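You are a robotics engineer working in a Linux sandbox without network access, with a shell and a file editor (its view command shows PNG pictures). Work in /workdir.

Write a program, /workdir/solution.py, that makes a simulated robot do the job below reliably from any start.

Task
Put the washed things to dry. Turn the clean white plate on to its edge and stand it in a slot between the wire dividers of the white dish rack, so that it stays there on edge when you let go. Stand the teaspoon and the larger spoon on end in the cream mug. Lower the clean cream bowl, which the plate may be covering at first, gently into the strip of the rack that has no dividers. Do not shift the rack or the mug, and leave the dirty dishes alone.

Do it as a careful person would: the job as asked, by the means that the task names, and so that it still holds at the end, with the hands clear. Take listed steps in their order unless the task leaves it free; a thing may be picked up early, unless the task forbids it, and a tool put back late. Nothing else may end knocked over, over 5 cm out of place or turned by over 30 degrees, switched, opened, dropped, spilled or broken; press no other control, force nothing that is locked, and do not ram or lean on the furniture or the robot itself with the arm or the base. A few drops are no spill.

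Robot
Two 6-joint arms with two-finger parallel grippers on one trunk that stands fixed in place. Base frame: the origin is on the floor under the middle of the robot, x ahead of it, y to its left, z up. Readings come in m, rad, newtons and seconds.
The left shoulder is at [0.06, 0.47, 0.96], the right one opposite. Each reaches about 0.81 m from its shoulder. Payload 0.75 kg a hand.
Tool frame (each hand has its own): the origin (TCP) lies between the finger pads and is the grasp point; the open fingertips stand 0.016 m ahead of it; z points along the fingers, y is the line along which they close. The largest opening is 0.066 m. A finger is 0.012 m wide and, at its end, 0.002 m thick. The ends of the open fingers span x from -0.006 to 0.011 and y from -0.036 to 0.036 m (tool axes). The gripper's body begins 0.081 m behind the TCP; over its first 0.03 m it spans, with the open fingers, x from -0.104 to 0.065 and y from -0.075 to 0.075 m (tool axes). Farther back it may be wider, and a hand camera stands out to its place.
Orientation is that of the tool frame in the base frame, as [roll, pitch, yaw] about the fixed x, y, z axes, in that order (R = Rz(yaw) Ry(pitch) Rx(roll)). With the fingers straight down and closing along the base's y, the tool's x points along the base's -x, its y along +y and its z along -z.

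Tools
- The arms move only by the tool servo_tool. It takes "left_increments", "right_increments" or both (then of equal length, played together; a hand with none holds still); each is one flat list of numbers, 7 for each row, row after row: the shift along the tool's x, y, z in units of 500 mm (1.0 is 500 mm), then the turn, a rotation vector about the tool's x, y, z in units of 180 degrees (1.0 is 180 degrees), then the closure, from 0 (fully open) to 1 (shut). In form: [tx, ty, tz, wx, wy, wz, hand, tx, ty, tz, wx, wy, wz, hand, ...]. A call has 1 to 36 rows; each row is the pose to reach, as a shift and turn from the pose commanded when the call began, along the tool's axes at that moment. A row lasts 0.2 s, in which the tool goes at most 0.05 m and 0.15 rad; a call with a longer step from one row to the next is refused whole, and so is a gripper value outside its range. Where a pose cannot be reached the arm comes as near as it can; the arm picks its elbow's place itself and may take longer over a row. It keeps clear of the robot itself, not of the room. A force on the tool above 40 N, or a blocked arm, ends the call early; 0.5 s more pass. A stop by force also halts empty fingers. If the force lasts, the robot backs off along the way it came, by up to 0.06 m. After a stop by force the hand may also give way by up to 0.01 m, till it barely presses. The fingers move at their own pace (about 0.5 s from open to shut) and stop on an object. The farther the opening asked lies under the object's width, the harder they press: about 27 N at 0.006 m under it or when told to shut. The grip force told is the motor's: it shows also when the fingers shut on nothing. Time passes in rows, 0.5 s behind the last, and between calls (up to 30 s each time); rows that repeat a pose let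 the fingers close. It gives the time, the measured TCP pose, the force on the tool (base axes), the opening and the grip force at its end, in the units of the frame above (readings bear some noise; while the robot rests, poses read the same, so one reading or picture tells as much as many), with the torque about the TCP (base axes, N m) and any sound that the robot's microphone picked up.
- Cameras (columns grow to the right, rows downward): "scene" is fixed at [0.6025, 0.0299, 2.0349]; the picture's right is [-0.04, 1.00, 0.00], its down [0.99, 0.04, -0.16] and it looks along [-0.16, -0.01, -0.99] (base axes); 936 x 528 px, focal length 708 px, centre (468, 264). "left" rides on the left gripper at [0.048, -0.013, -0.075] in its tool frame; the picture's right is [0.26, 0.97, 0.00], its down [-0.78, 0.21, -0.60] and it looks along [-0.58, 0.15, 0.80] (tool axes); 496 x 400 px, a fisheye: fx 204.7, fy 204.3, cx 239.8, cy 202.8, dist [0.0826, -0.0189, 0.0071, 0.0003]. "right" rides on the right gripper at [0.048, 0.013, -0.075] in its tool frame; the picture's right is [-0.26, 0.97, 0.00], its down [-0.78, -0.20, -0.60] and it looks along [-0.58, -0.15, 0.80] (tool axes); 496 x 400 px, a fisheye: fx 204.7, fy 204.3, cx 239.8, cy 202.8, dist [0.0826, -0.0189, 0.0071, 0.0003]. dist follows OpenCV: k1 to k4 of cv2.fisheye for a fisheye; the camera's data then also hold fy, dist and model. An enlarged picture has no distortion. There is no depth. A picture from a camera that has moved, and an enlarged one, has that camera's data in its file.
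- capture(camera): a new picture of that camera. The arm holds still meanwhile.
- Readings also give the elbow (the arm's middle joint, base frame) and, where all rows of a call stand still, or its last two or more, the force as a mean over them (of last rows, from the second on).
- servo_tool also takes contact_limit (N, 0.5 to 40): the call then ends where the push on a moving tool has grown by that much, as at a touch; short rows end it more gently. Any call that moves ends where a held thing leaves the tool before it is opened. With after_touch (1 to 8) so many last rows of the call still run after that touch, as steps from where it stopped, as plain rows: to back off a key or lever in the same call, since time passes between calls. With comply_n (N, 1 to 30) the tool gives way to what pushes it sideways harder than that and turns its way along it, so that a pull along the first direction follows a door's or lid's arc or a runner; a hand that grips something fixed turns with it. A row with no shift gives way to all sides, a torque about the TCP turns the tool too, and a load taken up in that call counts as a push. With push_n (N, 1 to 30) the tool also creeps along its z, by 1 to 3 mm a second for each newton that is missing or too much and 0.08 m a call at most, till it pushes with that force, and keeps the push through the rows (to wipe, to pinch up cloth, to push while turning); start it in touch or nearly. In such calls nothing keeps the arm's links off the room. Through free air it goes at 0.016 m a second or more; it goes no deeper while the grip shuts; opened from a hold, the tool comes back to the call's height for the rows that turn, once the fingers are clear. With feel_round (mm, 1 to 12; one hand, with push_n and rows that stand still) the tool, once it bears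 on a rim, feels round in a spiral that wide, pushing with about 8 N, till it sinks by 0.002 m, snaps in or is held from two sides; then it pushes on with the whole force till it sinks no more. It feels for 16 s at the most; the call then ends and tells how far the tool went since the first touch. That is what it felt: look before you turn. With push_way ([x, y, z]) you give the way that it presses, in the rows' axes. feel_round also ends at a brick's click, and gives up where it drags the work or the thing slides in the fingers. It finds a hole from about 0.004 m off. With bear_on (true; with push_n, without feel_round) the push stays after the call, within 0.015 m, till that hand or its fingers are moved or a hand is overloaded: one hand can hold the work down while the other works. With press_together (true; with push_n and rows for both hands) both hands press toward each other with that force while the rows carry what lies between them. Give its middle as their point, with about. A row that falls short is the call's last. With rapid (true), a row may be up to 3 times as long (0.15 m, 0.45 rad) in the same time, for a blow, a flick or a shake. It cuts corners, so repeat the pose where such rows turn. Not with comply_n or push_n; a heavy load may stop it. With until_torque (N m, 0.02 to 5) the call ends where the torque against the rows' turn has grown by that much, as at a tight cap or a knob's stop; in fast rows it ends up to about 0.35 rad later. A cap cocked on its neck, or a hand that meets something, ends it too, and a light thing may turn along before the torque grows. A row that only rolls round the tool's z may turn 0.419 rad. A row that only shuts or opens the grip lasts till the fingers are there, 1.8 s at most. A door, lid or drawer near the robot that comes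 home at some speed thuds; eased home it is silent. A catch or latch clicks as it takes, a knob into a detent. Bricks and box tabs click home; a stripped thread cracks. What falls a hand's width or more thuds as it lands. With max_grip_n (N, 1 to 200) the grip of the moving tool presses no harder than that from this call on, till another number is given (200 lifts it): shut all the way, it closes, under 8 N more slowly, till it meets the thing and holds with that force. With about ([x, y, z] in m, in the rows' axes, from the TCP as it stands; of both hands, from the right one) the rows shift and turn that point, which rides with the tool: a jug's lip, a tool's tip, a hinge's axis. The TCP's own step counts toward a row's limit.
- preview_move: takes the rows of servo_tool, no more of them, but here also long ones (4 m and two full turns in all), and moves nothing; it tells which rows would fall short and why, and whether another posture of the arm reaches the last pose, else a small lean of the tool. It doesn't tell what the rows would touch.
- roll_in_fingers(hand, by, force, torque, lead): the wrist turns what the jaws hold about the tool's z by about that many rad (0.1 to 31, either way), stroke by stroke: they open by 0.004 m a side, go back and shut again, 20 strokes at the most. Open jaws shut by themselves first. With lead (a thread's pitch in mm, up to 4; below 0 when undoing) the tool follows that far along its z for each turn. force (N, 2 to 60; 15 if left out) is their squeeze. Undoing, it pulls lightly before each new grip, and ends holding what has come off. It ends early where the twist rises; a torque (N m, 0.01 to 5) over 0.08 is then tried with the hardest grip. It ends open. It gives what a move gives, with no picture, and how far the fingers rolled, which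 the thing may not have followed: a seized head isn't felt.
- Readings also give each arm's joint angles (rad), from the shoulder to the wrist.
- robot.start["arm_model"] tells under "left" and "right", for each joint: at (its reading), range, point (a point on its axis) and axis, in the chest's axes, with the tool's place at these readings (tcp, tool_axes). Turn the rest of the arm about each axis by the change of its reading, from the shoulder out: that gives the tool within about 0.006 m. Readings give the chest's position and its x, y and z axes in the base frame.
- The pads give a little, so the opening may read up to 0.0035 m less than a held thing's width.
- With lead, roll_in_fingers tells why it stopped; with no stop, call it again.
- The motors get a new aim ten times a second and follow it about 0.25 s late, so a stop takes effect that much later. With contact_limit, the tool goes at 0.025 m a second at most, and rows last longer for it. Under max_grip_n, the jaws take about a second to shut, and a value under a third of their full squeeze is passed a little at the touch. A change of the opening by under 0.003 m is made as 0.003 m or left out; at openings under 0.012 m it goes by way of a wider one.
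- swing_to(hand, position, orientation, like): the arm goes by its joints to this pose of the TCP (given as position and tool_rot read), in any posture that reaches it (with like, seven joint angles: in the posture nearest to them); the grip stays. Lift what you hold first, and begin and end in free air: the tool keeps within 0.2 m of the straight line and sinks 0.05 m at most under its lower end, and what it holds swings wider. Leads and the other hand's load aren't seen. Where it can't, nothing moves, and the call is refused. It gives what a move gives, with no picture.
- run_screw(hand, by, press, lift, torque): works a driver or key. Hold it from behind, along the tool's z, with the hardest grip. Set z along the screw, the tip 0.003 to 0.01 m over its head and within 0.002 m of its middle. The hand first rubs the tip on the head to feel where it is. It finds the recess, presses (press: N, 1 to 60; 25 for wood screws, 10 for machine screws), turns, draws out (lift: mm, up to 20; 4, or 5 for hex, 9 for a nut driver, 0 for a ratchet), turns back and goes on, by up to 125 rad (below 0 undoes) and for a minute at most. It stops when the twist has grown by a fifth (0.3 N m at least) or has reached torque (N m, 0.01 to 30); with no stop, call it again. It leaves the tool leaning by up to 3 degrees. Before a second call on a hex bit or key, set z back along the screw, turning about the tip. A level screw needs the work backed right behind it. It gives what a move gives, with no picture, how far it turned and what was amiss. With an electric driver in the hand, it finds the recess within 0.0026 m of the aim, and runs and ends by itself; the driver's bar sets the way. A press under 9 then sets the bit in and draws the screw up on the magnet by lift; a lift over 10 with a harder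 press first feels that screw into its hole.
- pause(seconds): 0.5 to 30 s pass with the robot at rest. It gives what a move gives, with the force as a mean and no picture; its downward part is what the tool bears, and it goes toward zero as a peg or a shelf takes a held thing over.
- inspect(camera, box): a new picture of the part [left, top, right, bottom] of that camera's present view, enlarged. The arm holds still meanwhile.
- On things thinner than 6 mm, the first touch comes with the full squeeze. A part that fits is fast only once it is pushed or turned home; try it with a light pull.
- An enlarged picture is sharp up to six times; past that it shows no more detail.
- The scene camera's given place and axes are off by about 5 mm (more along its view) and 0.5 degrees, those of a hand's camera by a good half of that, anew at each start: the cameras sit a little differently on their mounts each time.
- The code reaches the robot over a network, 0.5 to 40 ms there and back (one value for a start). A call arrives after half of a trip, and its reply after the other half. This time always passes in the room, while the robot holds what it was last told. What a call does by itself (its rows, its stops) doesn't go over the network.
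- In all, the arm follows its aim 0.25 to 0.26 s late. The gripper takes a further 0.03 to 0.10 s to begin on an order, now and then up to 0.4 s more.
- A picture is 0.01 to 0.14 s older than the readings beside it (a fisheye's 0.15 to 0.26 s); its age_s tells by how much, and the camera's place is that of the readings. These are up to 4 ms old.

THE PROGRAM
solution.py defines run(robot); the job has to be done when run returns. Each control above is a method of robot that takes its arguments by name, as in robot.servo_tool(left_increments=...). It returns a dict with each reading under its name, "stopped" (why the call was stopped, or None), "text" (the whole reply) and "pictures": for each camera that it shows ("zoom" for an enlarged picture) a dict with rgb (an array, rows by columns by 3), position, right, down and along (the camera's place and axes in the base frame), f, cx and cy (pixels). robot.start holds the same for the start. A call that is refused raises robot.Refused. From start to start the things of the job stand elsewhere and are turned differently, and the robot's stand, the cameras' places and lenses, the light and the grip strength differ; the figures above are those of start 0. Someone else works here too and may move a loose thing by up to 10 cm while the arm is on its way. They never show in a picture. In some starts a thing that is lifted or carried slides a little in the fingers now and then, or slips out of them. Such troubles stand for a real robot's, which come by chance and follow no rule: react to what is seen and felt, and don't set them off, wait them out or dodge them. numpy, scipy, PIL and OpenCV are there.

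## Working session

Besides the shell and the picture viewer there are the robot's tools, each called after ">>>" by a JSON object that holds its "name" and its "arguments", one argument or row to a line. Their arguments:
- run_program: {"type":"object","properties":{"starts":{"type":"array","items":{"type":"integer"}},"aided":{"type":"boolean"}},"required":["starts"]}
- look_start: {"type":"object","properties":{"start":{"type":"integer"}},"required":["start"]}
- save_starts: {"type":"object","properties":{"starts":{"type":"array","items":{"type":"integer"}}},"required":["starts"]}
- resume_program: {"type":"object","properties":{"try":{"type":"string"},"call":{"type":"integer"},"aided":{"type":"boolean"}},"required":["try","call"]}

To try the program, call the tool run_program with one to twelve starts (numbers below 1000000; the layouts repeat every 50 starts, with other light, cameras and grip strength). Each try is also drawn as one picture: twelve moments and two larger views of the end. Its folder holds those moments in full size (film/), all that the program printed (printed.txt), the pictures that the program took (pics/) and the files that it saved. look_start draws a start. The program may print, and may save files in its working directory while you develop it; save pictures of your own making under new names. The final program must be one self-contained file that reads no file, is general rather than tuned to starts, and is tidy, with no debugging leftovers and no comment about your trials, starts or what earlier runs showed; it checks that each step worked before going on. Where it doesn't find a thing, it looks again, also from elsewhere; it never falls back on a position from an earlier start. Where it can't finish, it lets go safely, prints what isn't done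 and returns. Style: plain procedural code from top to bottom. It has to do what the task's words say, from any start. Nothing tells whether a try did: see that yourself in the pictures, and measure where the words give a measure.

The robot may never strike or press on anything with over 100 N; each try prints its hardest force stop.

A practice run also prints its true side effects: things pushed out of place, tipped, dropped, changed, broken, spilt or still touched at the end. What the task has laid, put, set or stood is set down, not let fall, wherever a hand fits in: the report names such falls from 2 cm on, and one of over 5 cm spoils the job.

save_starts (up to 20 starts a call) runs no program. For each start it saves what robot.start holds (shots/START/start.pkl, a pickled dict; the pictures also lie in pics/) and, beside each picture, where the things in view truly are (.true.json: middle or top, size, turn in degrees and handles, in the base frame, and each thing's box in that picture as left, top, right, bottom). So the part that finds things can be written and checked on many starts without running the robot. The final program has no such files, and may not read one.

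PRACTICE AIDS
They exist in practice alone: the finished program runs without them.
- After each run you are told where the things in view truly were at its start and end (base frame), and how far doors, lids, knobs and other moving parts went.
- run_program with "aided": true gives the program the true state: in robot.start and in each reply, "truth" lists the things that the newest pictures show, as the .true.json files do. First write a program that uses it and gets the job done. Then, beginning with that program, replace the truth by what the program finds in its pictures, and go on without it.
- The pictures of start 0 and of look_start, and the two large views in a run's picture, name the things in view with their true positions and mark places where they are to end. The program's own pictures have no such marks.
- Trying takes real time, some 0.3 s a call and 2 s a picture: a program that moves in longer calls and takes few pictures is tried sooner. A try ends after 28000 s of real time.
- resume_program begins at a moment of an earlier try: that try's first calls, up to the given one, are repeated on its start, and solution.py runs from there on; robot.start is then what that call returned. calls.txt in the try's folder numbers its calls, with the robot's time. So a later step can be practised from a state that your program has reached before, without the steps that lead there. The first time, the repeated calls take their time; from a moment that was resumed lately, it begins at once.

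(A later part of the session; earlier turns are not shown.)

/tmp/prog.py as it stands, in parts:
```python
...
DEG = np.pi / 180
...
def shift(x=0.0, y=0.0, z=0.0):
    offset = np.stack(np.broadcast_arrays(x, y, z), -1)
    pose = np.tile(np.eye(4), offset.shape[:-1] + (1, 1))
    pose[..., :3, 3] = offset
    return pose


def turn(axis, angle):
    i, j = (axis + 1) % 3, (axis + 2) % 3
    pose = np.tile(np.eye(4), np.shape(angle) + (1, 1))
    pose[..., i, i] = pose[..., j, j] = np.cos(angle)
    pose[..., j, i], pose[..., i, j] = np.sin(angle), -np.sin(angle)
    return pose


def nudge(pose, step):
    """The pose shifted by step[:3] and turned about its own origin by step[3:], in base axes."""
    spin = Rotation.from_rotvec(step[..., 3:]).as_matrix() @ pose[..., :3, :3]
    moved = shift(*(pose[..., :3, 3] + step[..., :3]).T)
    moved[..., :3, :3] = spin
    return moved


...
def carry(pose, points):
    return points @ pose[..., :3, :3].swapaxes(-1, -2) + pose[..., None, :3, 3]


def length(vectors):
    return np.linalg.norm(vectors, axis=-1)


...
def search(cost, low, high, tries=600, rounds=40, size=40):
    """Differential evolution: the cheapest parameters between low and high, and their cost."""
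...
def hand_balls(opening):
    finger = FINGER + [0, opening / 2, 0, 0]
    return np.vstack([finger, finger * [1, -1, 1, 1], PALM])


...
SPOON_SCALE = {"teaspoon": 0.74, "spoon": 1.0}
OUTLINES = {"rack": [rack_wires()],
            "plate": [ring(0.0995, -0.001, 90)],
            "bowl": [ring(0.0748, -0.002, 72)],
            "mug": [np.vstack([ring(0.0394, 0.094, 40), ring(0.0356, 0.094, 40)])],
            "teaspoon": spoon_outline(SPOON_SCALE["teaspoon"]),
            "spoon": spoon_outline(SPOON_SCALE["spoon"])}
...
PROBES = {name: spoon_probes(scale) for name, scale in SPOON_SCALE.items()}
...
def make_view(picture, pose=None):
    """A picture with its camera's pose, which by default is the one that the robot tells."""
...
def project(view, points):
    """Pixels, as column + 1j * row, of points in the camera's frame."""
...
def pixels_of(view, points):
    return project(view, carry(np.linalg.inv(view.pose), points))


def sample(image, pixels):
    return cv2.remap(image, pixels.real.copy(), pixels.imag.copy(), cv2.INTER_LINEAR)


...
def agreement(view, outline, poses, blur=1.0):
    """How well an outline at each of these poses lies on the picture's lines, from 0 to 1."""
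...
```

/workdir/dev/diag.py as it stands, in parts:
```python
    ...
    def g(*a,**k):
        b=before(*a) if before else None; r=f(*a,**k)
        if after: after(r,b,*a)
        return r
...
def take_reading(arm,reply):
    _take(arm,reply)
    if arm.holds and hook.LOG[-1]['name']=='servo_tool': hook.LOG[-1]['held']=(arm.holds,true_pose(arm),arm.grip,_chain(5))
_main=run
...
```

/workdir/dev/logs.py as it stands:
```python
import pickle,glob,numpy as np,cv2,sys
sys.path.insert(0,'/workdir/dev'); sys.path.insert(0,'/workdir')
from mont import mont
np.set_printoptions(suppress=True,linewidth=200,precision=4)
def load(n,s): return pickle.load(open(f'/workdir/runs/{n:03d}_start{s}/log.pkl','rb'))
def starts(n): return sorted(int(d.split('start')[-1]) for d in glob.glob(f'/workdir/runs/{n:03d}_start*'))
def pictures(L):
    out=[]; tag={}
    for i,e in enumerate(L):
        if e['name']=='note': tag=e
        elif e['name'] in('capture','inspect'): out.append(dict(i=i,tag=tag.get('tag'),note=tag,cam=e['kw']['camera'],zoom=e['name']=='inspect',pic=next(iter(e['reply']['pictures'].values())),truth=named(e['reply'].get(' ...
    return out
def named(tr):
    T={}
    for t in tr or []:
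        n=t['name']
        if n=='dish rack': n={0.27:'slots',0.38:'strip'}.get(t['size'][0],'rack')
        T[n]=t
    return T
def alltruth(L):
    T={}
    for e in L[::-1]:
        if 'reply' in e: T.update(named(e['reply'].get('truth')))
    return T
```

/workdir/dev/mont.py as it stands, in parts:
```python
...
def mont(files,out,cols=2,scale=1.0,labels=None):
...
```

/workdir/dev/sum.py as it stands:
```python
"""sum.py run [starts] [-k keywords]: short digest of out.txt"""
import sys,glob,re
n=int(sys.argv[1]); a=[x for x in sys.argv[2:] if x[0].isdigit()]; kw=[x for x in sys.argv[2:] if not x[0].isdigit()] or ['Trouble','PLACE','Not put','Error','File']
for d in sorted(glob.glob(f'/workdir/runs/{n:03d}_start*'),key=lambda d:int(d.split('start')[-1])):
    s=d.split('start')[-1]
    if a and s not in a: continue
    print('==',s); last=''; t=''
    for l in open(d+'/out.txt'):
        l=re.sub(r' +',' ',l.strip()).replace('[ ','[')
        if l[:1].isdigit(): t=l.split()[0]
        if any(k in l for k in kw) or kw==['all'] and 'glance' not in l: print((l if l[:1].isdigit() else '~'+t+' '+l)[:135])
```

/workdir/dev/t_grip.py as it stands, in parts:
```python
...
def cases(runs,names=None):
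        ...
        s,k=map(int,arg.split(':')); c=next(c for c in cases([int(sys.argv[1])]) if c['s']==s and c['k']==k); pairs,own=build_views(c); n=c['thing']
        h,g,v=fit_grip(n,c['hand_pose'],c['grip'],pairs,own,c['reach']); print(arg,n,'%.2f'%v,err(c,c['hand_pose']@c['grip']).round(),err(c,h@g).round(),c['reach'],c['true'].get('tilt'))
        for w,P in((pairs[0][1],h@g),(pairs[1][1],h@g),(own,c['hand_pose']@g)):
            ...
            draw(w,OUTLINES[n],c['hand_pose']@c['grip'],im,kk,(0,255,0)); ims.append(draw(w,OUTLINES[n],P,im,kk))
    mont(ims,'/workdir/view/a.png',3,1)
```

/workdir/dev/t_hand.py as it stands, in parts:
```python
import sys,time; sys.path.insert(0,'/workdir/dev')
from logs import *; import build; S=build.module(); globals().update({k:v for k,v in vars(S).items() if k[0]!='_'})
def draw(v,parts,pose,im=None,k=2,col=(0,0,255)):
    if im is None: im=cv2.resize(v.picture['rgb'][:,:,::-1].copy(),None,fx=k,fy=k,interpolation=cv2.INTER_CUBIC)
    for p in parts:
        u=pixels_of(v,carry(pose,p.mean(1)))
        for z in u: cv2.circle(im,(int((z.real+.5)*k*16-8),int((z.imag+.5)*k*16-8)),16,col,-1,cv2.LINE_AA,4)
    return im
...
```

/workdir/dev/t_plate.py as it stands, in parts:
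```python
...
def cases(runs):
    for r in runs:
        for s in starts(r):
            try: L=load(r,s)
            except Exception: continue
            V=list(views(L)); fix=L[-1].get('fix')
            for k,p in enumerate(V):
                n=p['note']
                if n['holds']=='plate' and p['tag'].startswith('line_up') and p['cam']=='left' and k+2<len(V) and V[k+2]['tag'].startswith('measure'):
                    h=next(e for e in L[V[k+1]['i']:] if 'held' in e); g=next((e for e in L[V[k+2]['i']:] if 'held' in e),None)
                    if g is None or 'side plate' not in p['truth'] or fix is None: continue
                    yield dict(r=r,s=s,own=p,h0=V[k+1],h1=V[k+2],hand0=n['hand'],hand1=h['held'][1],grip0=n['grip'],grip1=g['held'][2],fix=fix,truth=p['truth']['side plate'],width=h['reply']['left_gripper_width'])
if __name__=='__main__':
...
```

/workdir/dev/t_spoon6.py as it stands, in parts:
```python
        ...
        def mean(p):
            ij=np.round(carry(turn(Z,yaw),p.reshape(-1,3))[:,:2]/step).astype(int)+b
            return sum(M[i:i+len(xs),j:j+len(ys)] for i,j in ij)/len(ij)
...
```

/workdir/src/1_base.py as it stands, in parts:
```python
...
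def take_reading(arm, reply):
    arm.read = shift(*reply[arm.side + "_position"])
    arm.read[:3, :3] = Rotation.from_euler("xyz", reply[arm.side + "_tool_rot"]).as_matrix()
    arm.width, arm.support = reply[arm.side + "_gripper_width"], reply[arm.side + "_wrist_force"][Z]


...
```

```bash
cd /workdir && cat > dev/track.py <<'E'
"""track.py run start name side i j: width, true pose of a thing where it changes"""
import sys; sys.path.insert(0,'/workdir/dev')
from t_hand import *
r,s,name,side,i,j=sys.argv[1:7]; L=load(int(r),int(s)); last=None; step=float(sys.argv[7]) if len(sys.argv)>7 else .03
for k in range(int(i),int(j)):
    e=L[k]
    if e['name']!='servo_tool': continue
    R=e['reply']; t=named(R.get('truth')).get(name.replace('_',' '))
    if not t: continue
    w=R[side+'_gripper_width']; c=np.array(t['centre']); key=(w,c,t.get('tilt',0))
    T=np.eye(4); T[:3,3]=R[side+'_position']; T[:3,:3]=Rotation.from_euler('xyz',R[side+'_tool_rot']).as_matrix()
    if last is None or abs(w-last[0])>.0008 or length(c-last[1])>step or abs(key[2]-last[2])>8 or R['stopped']:
        print(k,'w%4.1f'%(w*1e3),'tcp',(T[:3,3]*1e3).round().astype(int),'true',(c*1e3).round().astype(int),'yaw',t['yaw'],'tilt',t.get('tilt'),'inhand',(carry(np.linalg.inv(T),c[None])[0]*1e3).round().astype(int),'STOP' if R['stopped'] else ''); last=key
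E
python3 dev/sum.py 24 15 all | grep -v recognise | sed -n 9,34p | cut -c1-100;  python3 dev/track.py 24 15 teaspoon right 140 440
```

```text
104 short put [-0. -0. 5.] w 0.0043
122 IN PLACE plate 0.37 err [0 3 -2] true [0.452, 0.114, 1.02] 81
141 choose 0.014 [-0.02 0.43 0.31 -0. -0.41 0.18 1.53 -0.57 0.01 0. ]
141 choose 0.017 [0. 0.47 0.18 0. -0.27 0.04 -0.21 -0.42]
145 sight teaspoon 0.27 True [5. 3. -0.] 2deg err [8 2 0]
149 sight teaspoon 0.33 True [-8. -3. -0.] 2deg err [0 -1 0]
170 short pick [-1. -1. -2.] w 0.0211
~170 Trouble: the right arm stopped in row 1 (right hand): the held thing left the tool; the command
195 choose 0.014 [-0.02 0.45 0.12 0. -0.33 0.22 1.44 -0.48 0.01 0. ]
195 choose 0.014 [0. 0.46 0.1 -0. -0.69 0.04 -0.23 -0.4 ]
199 sight teaspoon 0.34 True [1. 6. 0.] 1deg err [2 5 0]
203 sight teaspoon 0.32 True [-2. 3. 0.] 0deg err [0 8 0]
224 short pick [-0. 2. -7.] w 0.0218
~224 Trouble: the fingers did not get the teaspoon
246 choose 0.019 [-0.02 0.52 0.09 0. -1. 0.23 1.61 -0.55 0.01 0. ]
246 choose 0.016 [0.01 0.49 -0.13 -0. -0.47 0.03 -0.21 -0.2 ]
250 sight teaspoon 0.37 True [-1. -0. -0.] 2deg err [1 0 0]
254 sight teaspoon 0.33 True [-2. 1. -0.] 0deg err [0 1 0]
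272 short pick [-1. 1. -1.] w 0.0215
~272 Trouble: the right arm stopped in row 5 (right hand): the held thing left the tool; the command
302 choose 0.007 [-0.02 -0.21 0.57 0. 0.03 0.18 0.03 0.3 0.01 0. ]
302 choose 0.005 [0.01 0.11 0.05 0. -0.23 0.06 -0.24 -1.14]
305 sight teaspoon 0.37 True [4. 4. -0.] 4deg err [-1 1 -1]
309 sight teaspoon 0.37 True [-5. -2. -0.] 2deg err [-6 -1 -1]
330 short pick [-0. -0. -3.] w 0.0215
378 choose 0.001 [-0.03 -0. 0.16 -0. -0.54 0.18 0.87 -0.02 0. 0. ]
141 w66.0 tcp [ 354 -309 1086] true [ 357 -255  907] yaw 8.0 tilt 0 inhand [ 31 -11 184] 
145 w22.1 tcp [ 317 -312 1003] true [ 357 -255  907] yaw 8.0 tilt 0 inhand [-15   3 118] 
169 w21.1 tcp [ 342 -269  924] true [ 357 -255  907] yaw 8.0 tilt 0 inhand [-9  3 24] 
170 w 2.0 tcp [ 342 -268  926] true [ 358 -254  908] yaw 5.0 tilt 36 inhand [-10   3  26] 
172 w 0.0 tcp [ 341 -269  930] true [ 359 -260  907] yaw 1.0 tilt 12 inhand [-11  -4  28] 
173 w 0.0 tcp [ 341 -270  930] true [ 359 -257  907] yaw 1.0 tilt 13 inhand [-11  -1  30] STOP
174 w22.1 tcp [ 341 -269  930] true [ 359 -257  907] yaw 1.0 tilt 13 inhand [-11  -2  30] 
195 w66.0 tcp [ 356 -314 1055] true [ 359 -257  907] yaw 1.0 tilt 13 inhand [  7  -8 158] 
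199 w21.8 tcp [ 335 -314 1005] true [ 359 -257  907] yaw 1.0 tilt 13 inhand [-15   2 115] 
224 w 0.0 tcp [ 342 -266  925] true [ 361 -253  907] yaw -4.0 tilt 13 inhand [-17   3  24] 
225 w22.1 tcp [ 342 -266  925] true [ 361 -253  907] yaw -4.0 tilt 13 inhand [-17   3  24] 
246 w66.0 tcp [ 386 -311 1028] true [ 361 -253  907] yaw -4.0 tilt 13 inhand [ 12 -11 136] 
250 w21.5 tcp [ 386 -311 1016] true [ 361 -253  907] yaw -4.0 tilt 13 inhand [ 12  -9 125] 
272 w 2.0 tcp [ 374 -264  925] true [ 360 -261  910] yaw -14.0 tilt 58 inhand [12 -6 16] 
278 w 2.0 tcp [ 373 -263  959] true [ 360 -260  944] yaw -14.0 tilt 58 inhand [11 -6 16] 
280 w 2.0 tcp [ 371 -263 1009] true [ 359 -260  993] yaw -14.0 tilt 58 inhand [10 -7 16] 
281 w 0.0 tcp [ 429 -323 1058] true [ 355 -307  908] yaw 28.0 tilt 176 inhand [ 84 -75 125] STOP
282 w22.1 tcp [ 429 -322 1058] true [ 355 -307  908] yaw 28.0 tilt 176 inhand [ 84 -76 124] 
302 w66.0 tcp [ 361 -317 1011] true [ 355 -307  908] yaw 28.0 tilt 176 inhand [  5  -5 104] 
305 w21.5 tcp [ 361 -318 1011] true [ 355 -307  908] yaw 28.0 tilt 176 inhand [  5  -4 104] 
330 w 5.0 tcp [ 357 -305  920] true [ 354 -305  908] yaw 29.0 tilt 173 inhand [ 4 -1 11] 
336 w 5.0 tcp [ 357 -304  951] true [ 354 -306  939] yaw 30.0 tilt 173 inhand [ 4 -2 11] 
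338 w 5.0 tcp [ 358 -305 1002] true [ 355 -306  990] yaw 29.0 tilt 174 inhand [ 3 -2 11] 
339 w 5.0 tcp [ 429 -542 1016] true [ 426 -541 1006] yaw -35.0 tilt 172 inhand [ 4 -2  9] 
340 w 5.0 tcp [ 416 -560  990] true [ 412 -559  980] yaw -40.0 tilt 172 inhand [ 4 -3 10] 
350 w 5.0 tcp [ 415 -562  959] true [ 411 -560  949] yaw -41.0 tilt 173 inhand [ 4 -3 10] 
361 w 5.0 tcp [ 414 -563  928] true [ 411 -560  917] yaw -41.0 tilt 173 inhand [ 5 -2 10] 
369 w21.5 tcp [ 417 -560  919] true [ 411 -561  908] yaw -41.0 tilt 176 inhand [ 4 -7  9] 
378 w66.0 tcp [ 373 -522 1009] true [ 411 -561  908] yaw -41.0 tilt 176 inhand [-43  -8 107] 
381 w21.5 tcp [ 372 -521 1009] true [ 411 -561  908] yaw -41.0 tilt 176 inhand [-43  -8 107] 
406 w 5.9 tcp [ 376 -530  916] true [ 412 -560  908] yaw -40.0 tilt 175 inhand [-45   1  14] 
412 w 5.9 tcp [ 377 -530  950] true [ 412 -560  943] yaw -40.0 tilt 173 inhand [-45   1  14] 
414 w 5.9 tcp [ 377 -529 1001] true [ 411 -561  993] yaw -40.0 tilt 173 inhand [-45  -2  14] 
415 w 7.3 tcp [ 429 -419 1171] true [ 469 -421 1122] yaw -3.0 tilt 131 inhand [-14  -4  61] 
418 w 7.3 tcp [ 436 -387 1128] true [ 461 -365 1069] yaw 35.0 tilt 89 inhand [-15  -7  66] 
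419 w 7.3 tcp [ 477 -411 1135] true [ 496 -358 1091] yaw 64.0 tilt 37 inhand [-22  -9  68] 
439 w 7.3 tcp [ 468 -401 1131] true [ 476 -370 1069] yaw 72.0 tilt 64 inhand [-20  -1  67] 
```

```bash
cd /workdir && cat > dev/t_picks.py <<'E'
import sys; sys.path.insert(0,'/workdir/dev')
from t_hand import *
def one(a):
    r,s=a; out=[]
    try: L=load(r,s)
    except Exception: return out
    C=[(i,e) for i,e in enumerate(L) if e['name']=='servo_tool' and 'right_increments' in e['kw']]
    for k in range(1,len(C)):
        i,e=C[k]
        if e['kw']['right_increments'][6]==1 and C[k-1][1]['kw']['right_increments'][6]<1:
            R=e['reply']; Rm=Rotation.from_euler('xyz',R['right_tool_rot']).as_matrix(); T=named(R.get('truth')); p=np.array(R['right_position'])
            n=min((n for n in SPOON_SCALE if n in T),key=lambda n:length(np.array(T[n]['centre'])-p),default=None)
            if not n: continue
            seq=[]
            for j,f in C[k:]:
                if f['kw']['right_increments'][6]<1: break
                seq.append(f)
            h=next((f['held'] for f in seq if 'held' in f),None); G=np.linalg.inv(h[2]) if h else None
            W=[f['reply']['right_gripper_width']*1e3 for f in seq]; lost=any('left the tool' in (f['reply']['stopped'] or '') for f in seq)
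            out.append((abs(np.degrees(np.arcsin(G[2,1] if h else Rm[2,1]))),r,s,n[:3],G[0,3]*1e3 if h else 0,W[0],W[-1],T[n].get('tilt'),'LOST@%d'%len(seq) if lost else ''))
    return out
if __name__=='__main__':
    from multiprocessing import Pool
    A=sorted(sum(Pool(2).map(one,[(r,s) for r in eval(sys.argv[1]) for s in starts(r)]),[]))
    ok=[a for a in A if a[0]<8 and a[5]>4 and not a[8] and abs(a[5]-a[6])<.8]; print(len(ok),'plain good picks of',len(A))
    for a in A:
        if a not in ok: print('tilt%3.0f %d:%3d %s at%4.0f w %.1f>%.1f roll %s %s'%a)
E
python3 dev/t_picks.py "[18,19,20,22,23,24]"; python3 dev/track.py 24 19 spoon right 290 305 | cut -c1-110
```

```text
65 plain good picks of 88
tilt  0 18: 22 tea at -31 w 7.0>1.4 roll 15 
tilt  0 24: 15 tea at -31 w 5.9>7.3 roll 175 
tilt  1 24: 19 spo at -36 w 8.7>0.0 roll 0 LOST@7
tilt  2 22:  5 tea at   0 w 0.0>0.0 roll 5 
tilt  2 23:  5 spo at -45 w 9.6>1.6 roll 13 
tilt  2 24: 15 spo at -41 w 9.2>2.0 roll 14 
tilt  3 23: 13 tea at   0 w 0.0>0.0 roll 13 
tilt  9 20: 51 tea at -19 w 6.0>1.2 roll 6 
tilt  9 23:  5 tea at -20 w 5.6>1.6 roll 17 
tilt 12 24: 21 tea at  12 w 4.7>4.3 roll 12 
tilt 12 20: 59 tea at  12 w 4.6>4.6 roll 2 
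tilt 18 19:  9 tea at  12 w 4.7>4.7 roll 14 
tilt 19 18:  9 tea at  12 w 5.1>4.7 roll 16 
tilt 21 23: 64 tea at  -5 w 5.3>5.0 roll 10 
tilt 24 20:  0 tea at  12 w 4.3>4.3 roll 25 
tilt 25 24: 15 tea at -18 w 2.0>0.0 roll 36 LOST@4
tilt 25 22:  3 tea at   9 w 4.7>4.2 roll 26 
tilt 27 20: 72 tea at   0 w 0.0>0.0 roll 0 
tilt 28 24: 15 tea at  12 w 2.0>0.0 roll 58 LOST@10
tilt 29 24: 15 tea at   0 w 0.0>0.0 roll 13 
tilt 30 18: 22 tea at  12 w 4.5>4.3 roll 25 
tilt 30 19: 22 tea at  12 w 4.0>4.0 roll 18 
tilt 30 20: 72 tea at   8 w 4.1>4.1 roll 17 
290 w26.6 tcp [ 338 -341  927] true [ 309 -345  909] yaw -180.0 tilt 0 inhand [-27   3  22] 
301 w 8.7 tcp [ 337 -343  917] true [ 309 -345  909] yaw 180.0 tilt 0 inhand [-26   2  12] 
```

```bash
cd /workdir && cat > dev/t_grip3.py <<'E'
"""region-based spoon fit"""
import sys; sys.path.insert(0,'/workdir/dev')
from t_grip import *
def changed(view,other,k=5,T=25):
    K=np.ones((k,k)); a,b=[cv2.GaussianBlur(v.image,(0,0),.8) for v in(view,other)]
    return np.minimum(abs(a-np.clip(a,cv2.erode(b,K),cv2.dilate(b,K))).max(-1)/T,1)
def mask_hand(view,hand,opening,grow=.003):
    m=np.zeros(view.image.shape[:2],np.float32); B=hand_balls(opening); c=carry(np.linalg.inv(view.pose)@hand,B[:,:3]); px=project(view,c)
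    for p,z,r in zip(px,c[:,2],B[:,3]):
        if z>.02: cv2.circle(m,(int(p.real),int(p.imag)),int(view.picture['f']*(r+grow)/z),1,-1)
    return m
if __name__=='__main__':
    ims=[]
    for arg in sys.argv[2:]:
        s,k=map(int,arg.split(':')); c=next(c for c in cases([int(sys.argv[1])]) if c['s']==s and c['k']==k)
        if not ims: print(c['true'])
        for j,p in enumerate(c['pairs']):
            a,b=[make_view(*v) for v in p]; F=changed(b,a); m=mask_hand(b,c['hand_pose'],.006)
            im=np.uint8(np.dstack([F*255,F*255*(1-.6*m),F*255*(1-.6*m)])); raw=draw(b,OUTLINES[c['thing']],c['hand_pose']@c['grip'],k=1,col=(0,255,0))
            ims+=[x[:496,(x.shape[1]-496)//2:][:,:496].copy() for x in(raw,im)]
    mont(ims,'/workdir/view/a.png',4,.72)
E
python3 dev/t_grip3.py 24 15:1 15:6 15:7 66:2
```

```text
{'name': 'teaspoon', 'centre': [0.484, -0.366, 1.106], 'size': [0.14, 0.029, 0.014], 'yaw': 64.0, 'tilt': 33, 'foot_top_z': [1.061, 1.151], 'handles': [[0.477, -0.381, 1.116]]}
```

View /workdir/view/a.png

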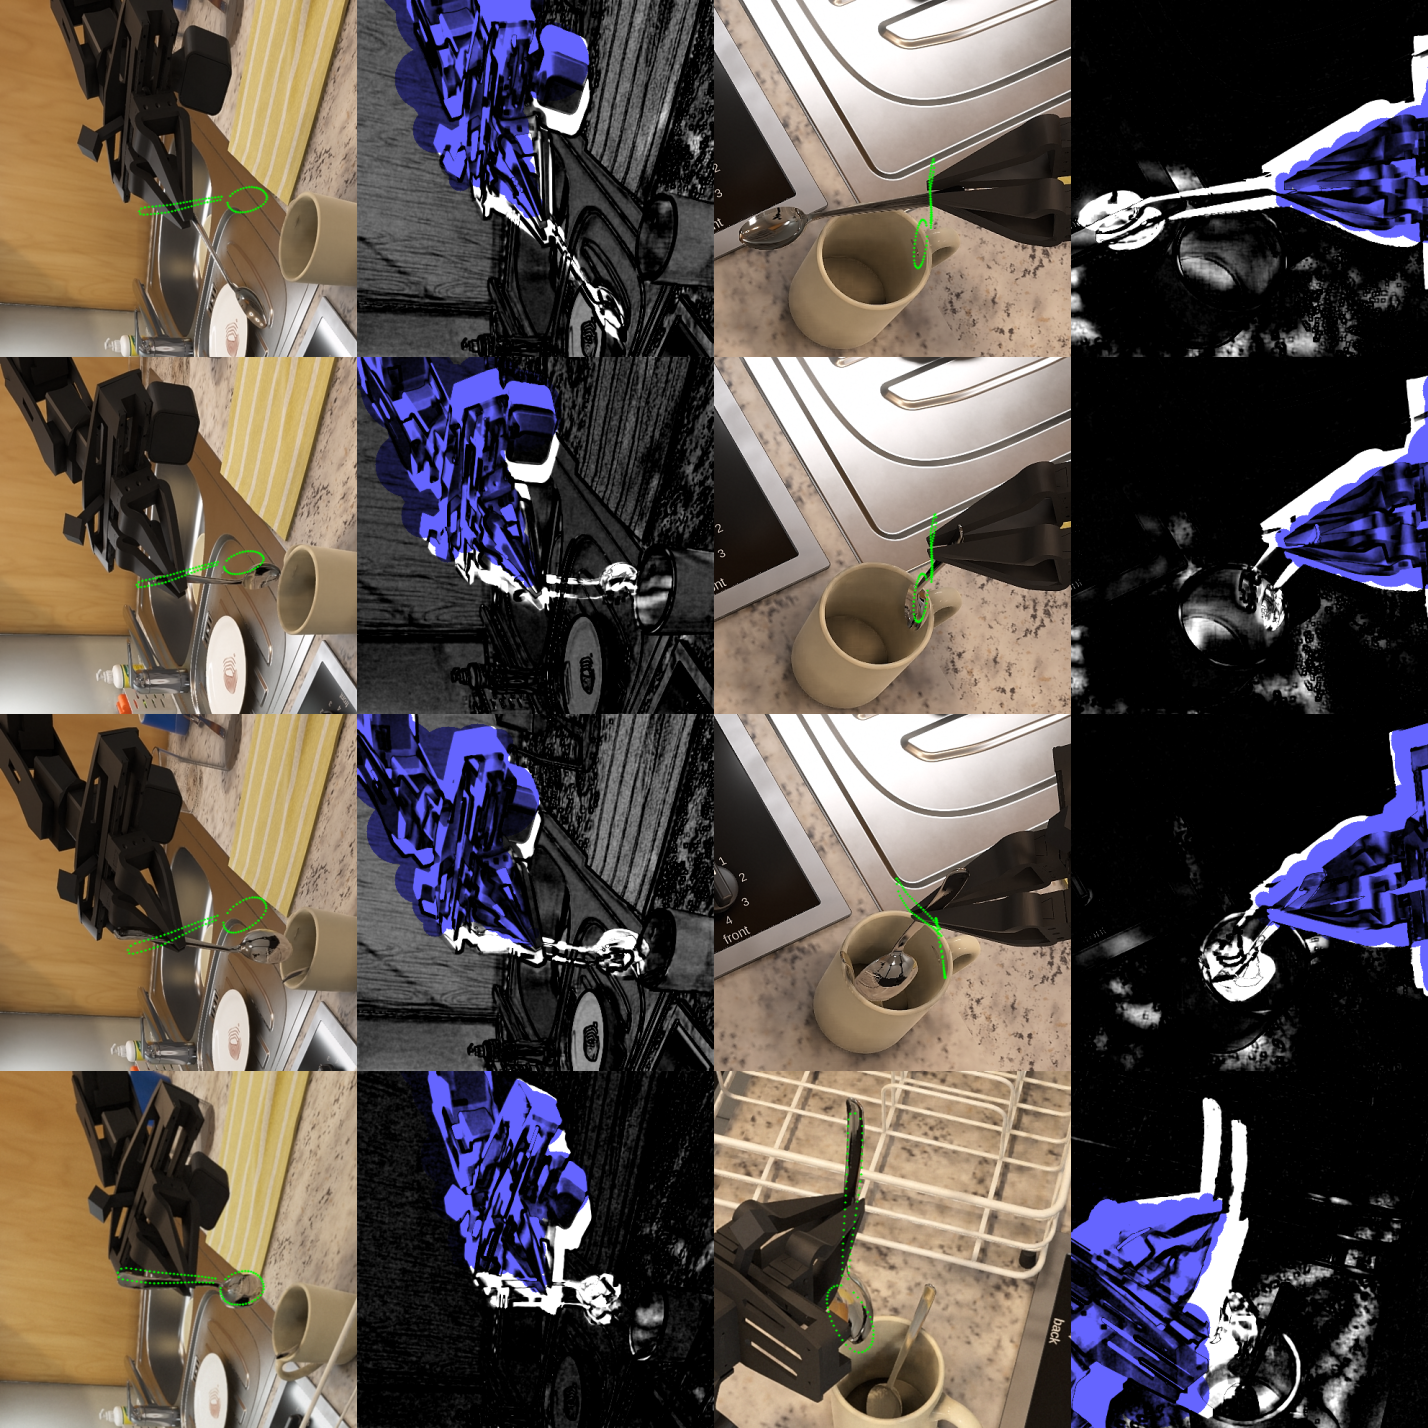

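```bash
cd /workdir && cat > dev/t_grip4.py <<'E'
import sys; sys.path.insert(0,'/workdir/dev')
from t_grip3 import *
def change_map(view,other,hands,T,k):
    K=np.ones((k,k)); a,b=[np.log(cv2.GaussianBlur(v.image,(0,0),.8)+30) for v in(view,other)]; a-=np.median(a-b,(0,1))
    F=np.minimum(abs(a-np.clip(a,cv2.erode(b,K),cv2.dilate(b,K))).max(-1)/T,1)
    m=np.maximum(*[mask_hand(v,hands,.006) for v in(view,other)])
    return cv2.GaussianBlur(((F-.4)*(1-m)).astype(np.float32),(0,0),1.5)
def variant(c,T,k,neg,wown,pen):
    n=c['thing']; hand,grip=c['hand_pose'],c['grip']; own=make_view(*c['own']); V=[]
    for p in c['pairs']:
        a,b=[make_view(*v) for v in p]; a.G,b.G=change_map(a,b,hand,T,k),change_map(b,a,hand,T,k); V+=[a,b]
    spread=np.r_[[.015]*3,.005,.002,.008,.03,1.5,.08,.035,3.2]; pts=PROBES[n][:,::2].reshape(-1,3)
    def poses(st):
        pad=hand@shift(z=.01)@nudge(np.eye(4),st[3:9].T)@shift(z=-.01)
        held=pad@grip@shift(st[9],0,.007)@turn(X,st[10])@shift(z=-.007); return held,shift(*st[:3])@held
    def cost(st):
        held,seen=poses(st); P=carry(seen,pts); g=np.mean([sample(v.G,pixels_of(v,P)) for v in V],0).reshape(-1,7,12).mean(-1)
        s=g[:,[1,2,4,5]].mean(1)-neg*g[:,6]
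        if wown: s=s+wown*agreement(own,OUTLINES[n][0],held,1.5)
        return -s+pen*((st.T/spread)**2).mean(-1)
    st,v=search(cost,-spread,spread,12000,120); P=c['fix']@poses(st)[1]
    return '%.2f tw%4.0f r%4.0f '%(-v,st[7]/DEG,st[10]/DEG)+tip(c,P)
def tip(c,P):
    t=c['true']; ax=np.array(t['centre'])-t['handles'][0]; ax/=length(ax); k=SPOON_SCALE[c['thing']]
    m=carry(P,np.array([[0,0,.009*k]]))[0]-t['centre']; return 'c%2.0f,%3.0f a%2.0f'%(length(m[:2])*1e3,m[2]*1e3,np.degrees(np.arccos(np.clip(ax@P[:3,0],-1,1))))
def one(c): return '%d:%2d:%d %s '%(c['r'],c['s'],c['k'],c['thing'][:3])+tip(c,c['fix']@c['hand_pose']@c['grip'])+' | '+' | '.join(variant(c,*v) for v in V)
V=eval(sys.argv[2])
if __name__=='__main__':
    from multiprocessing import Pool
    print('\n'.join(Pool(2).map(one,list(cases(eval(sys.argv[1]),['spoon','teaspoon'])))))
E
OMP_NUM_THREADS=1 timeout 570 python3 dev/t_grip4.py "[24]" "[(.2,3,.3,0,.1),(.2,3,.3,.3,.1),(.3,5,.5,.2,.1)]"
```

```text
24:15:1 tea c50, -3 a69 | 0.29 tw  64 r -60 c 6, -4 a 6 | 0.39 tw  71 r-168 c 3, -5 a 2 | 0.28 tw  70 r 163 c 5,-10 a 3
24:15:2 tea c22, 33 a31 | 0.35 tw  18 r-123 c 5,-11 a13 | 0.35 tw  24 r 179 c 3, -5 a 8 | 0.21 tw  34 r  69 c 9, 23 a 7
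24:15:3 tea c17, 39 a 9 | 0.09 tw  -6 r-168 c17, 11 a 7 | 0.22 tw  -4 r  93 c20, 19 a 7 | 0.17 tw  31 r  90 c15, 47 a38
24:15:4 tea c 8, 42 a 6 | 0.13 tw  -6 r 141 c10, -1 a 4 | 0.25 tw  -5 r 102 c 8,  8 a 5 | 0.19 tw  -5 r 103 c 9, 10 a 5
24:15:5 tea c22, 38 a 6 | 0.15 tw  -3 r-183 c21,  4 a 4 | 0.28 tw   3 r  70 c22,  2 a 9 | 0.20 tw   3 r  89 c10,  9 a 8
24:15:6 tea c 7, 11 a 3 | 0.15 tw   1 r-108 c 3, -7 a 2 | 0.30 tw   3 r -29 c 3,-12 a 1 | 0.24 tw   3 r-113 c 3, -9 a 4
24:15:7 spo c16, -6 a25 | 0.23 tw  11 r-116 c 2,-18 a16 | 0.35 tw  13 r-107 c 9,-34 a13 | 0.26 tw  12 r-121 c 4,-14 a14
24:19:1 tea c 8, -5 a 5 | 0.34 tw  -8 r -70 c 6,-18 a13 | 0.52 tw -11 r-103 c 6,-16 a16 | 0.37 tw   8 r  14 c 2, -2 a 4
24:19:2 spo c 9, -2 a 4 | 0.31 tw   2 r-105 c 4,-15 a 2 | 0.44 tw   4 r  17 c 8, -0 a 2 | 0.36 tw   6 r -12 c 7, -4 a 2
24:20:1 tea c 2,  1 a 0 | 0.32 tw   1 r  -0 c 2, -6 a 1 | 0.53 tw   1 r   2 c 2, -6 a 1 | 0.40 tw   3 r -12 c 2, -4 a 4
24:20:2 spo c 4,  1 a 2 | 0.23 tw  -1 r -71 c 8,-12 a 2 | 0.41 tw  -0 r  -6 c 3,-12 a 1 | 0.34 tw   1 r -82 c 1,-11 a 3
24:21:1 tea c 3, -0 a 2 | 0.19 tw   2 r -19 c 4,  2 a 4 | 0.34 tw  -7 r -13 c 7,-11 a 6 | 0.27 tw   5 r -24 c 3,  3 a 6
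24:21:2 spo c 4,  5 a 2 | 0.19 tw  -2 r   5 c 2,-11 a 4 | 0.30 tw  -1 r   7 c 8,  1 a 3 | 0.25 tw  -4 r -78 c 7,  5 a 5
24:66:1 tea c 3, -3 a 2 | 0.21 tw   0 r   2 c 1, -3 a 4 | 0.42 tw   1 r   3 c 1, -3 a 4 | 0.32 tw   3 r  -6 c 1,  0 a 3
24:66:2 spo c 5, -6 a 1 | 0.28 tw   2 r  16 c 3, -1 a 3 | 0.49 tw  -0 r   6 c 1, -0 a 2 | 0.39 tw   2 r   5 c 1,  2 a 3
24:67:1 tea c10,  8 a 2 | 0.09 tw  -1 r -15 c13,  2 a 3 | 0.27 tw  -1 r -17 c 9,  1 a 2 | 0.18 tw -18 r-130 c15, 18 a19
24:67:2 spo c 6, -9 a 2 | 0.19 tw  -9 r  34 c17,-21 a11 | 0.35 tw  -1 r  -9 c 5,-12 a 2 | 0.30 tw   4 r  -2 c10,  5 a 3
```

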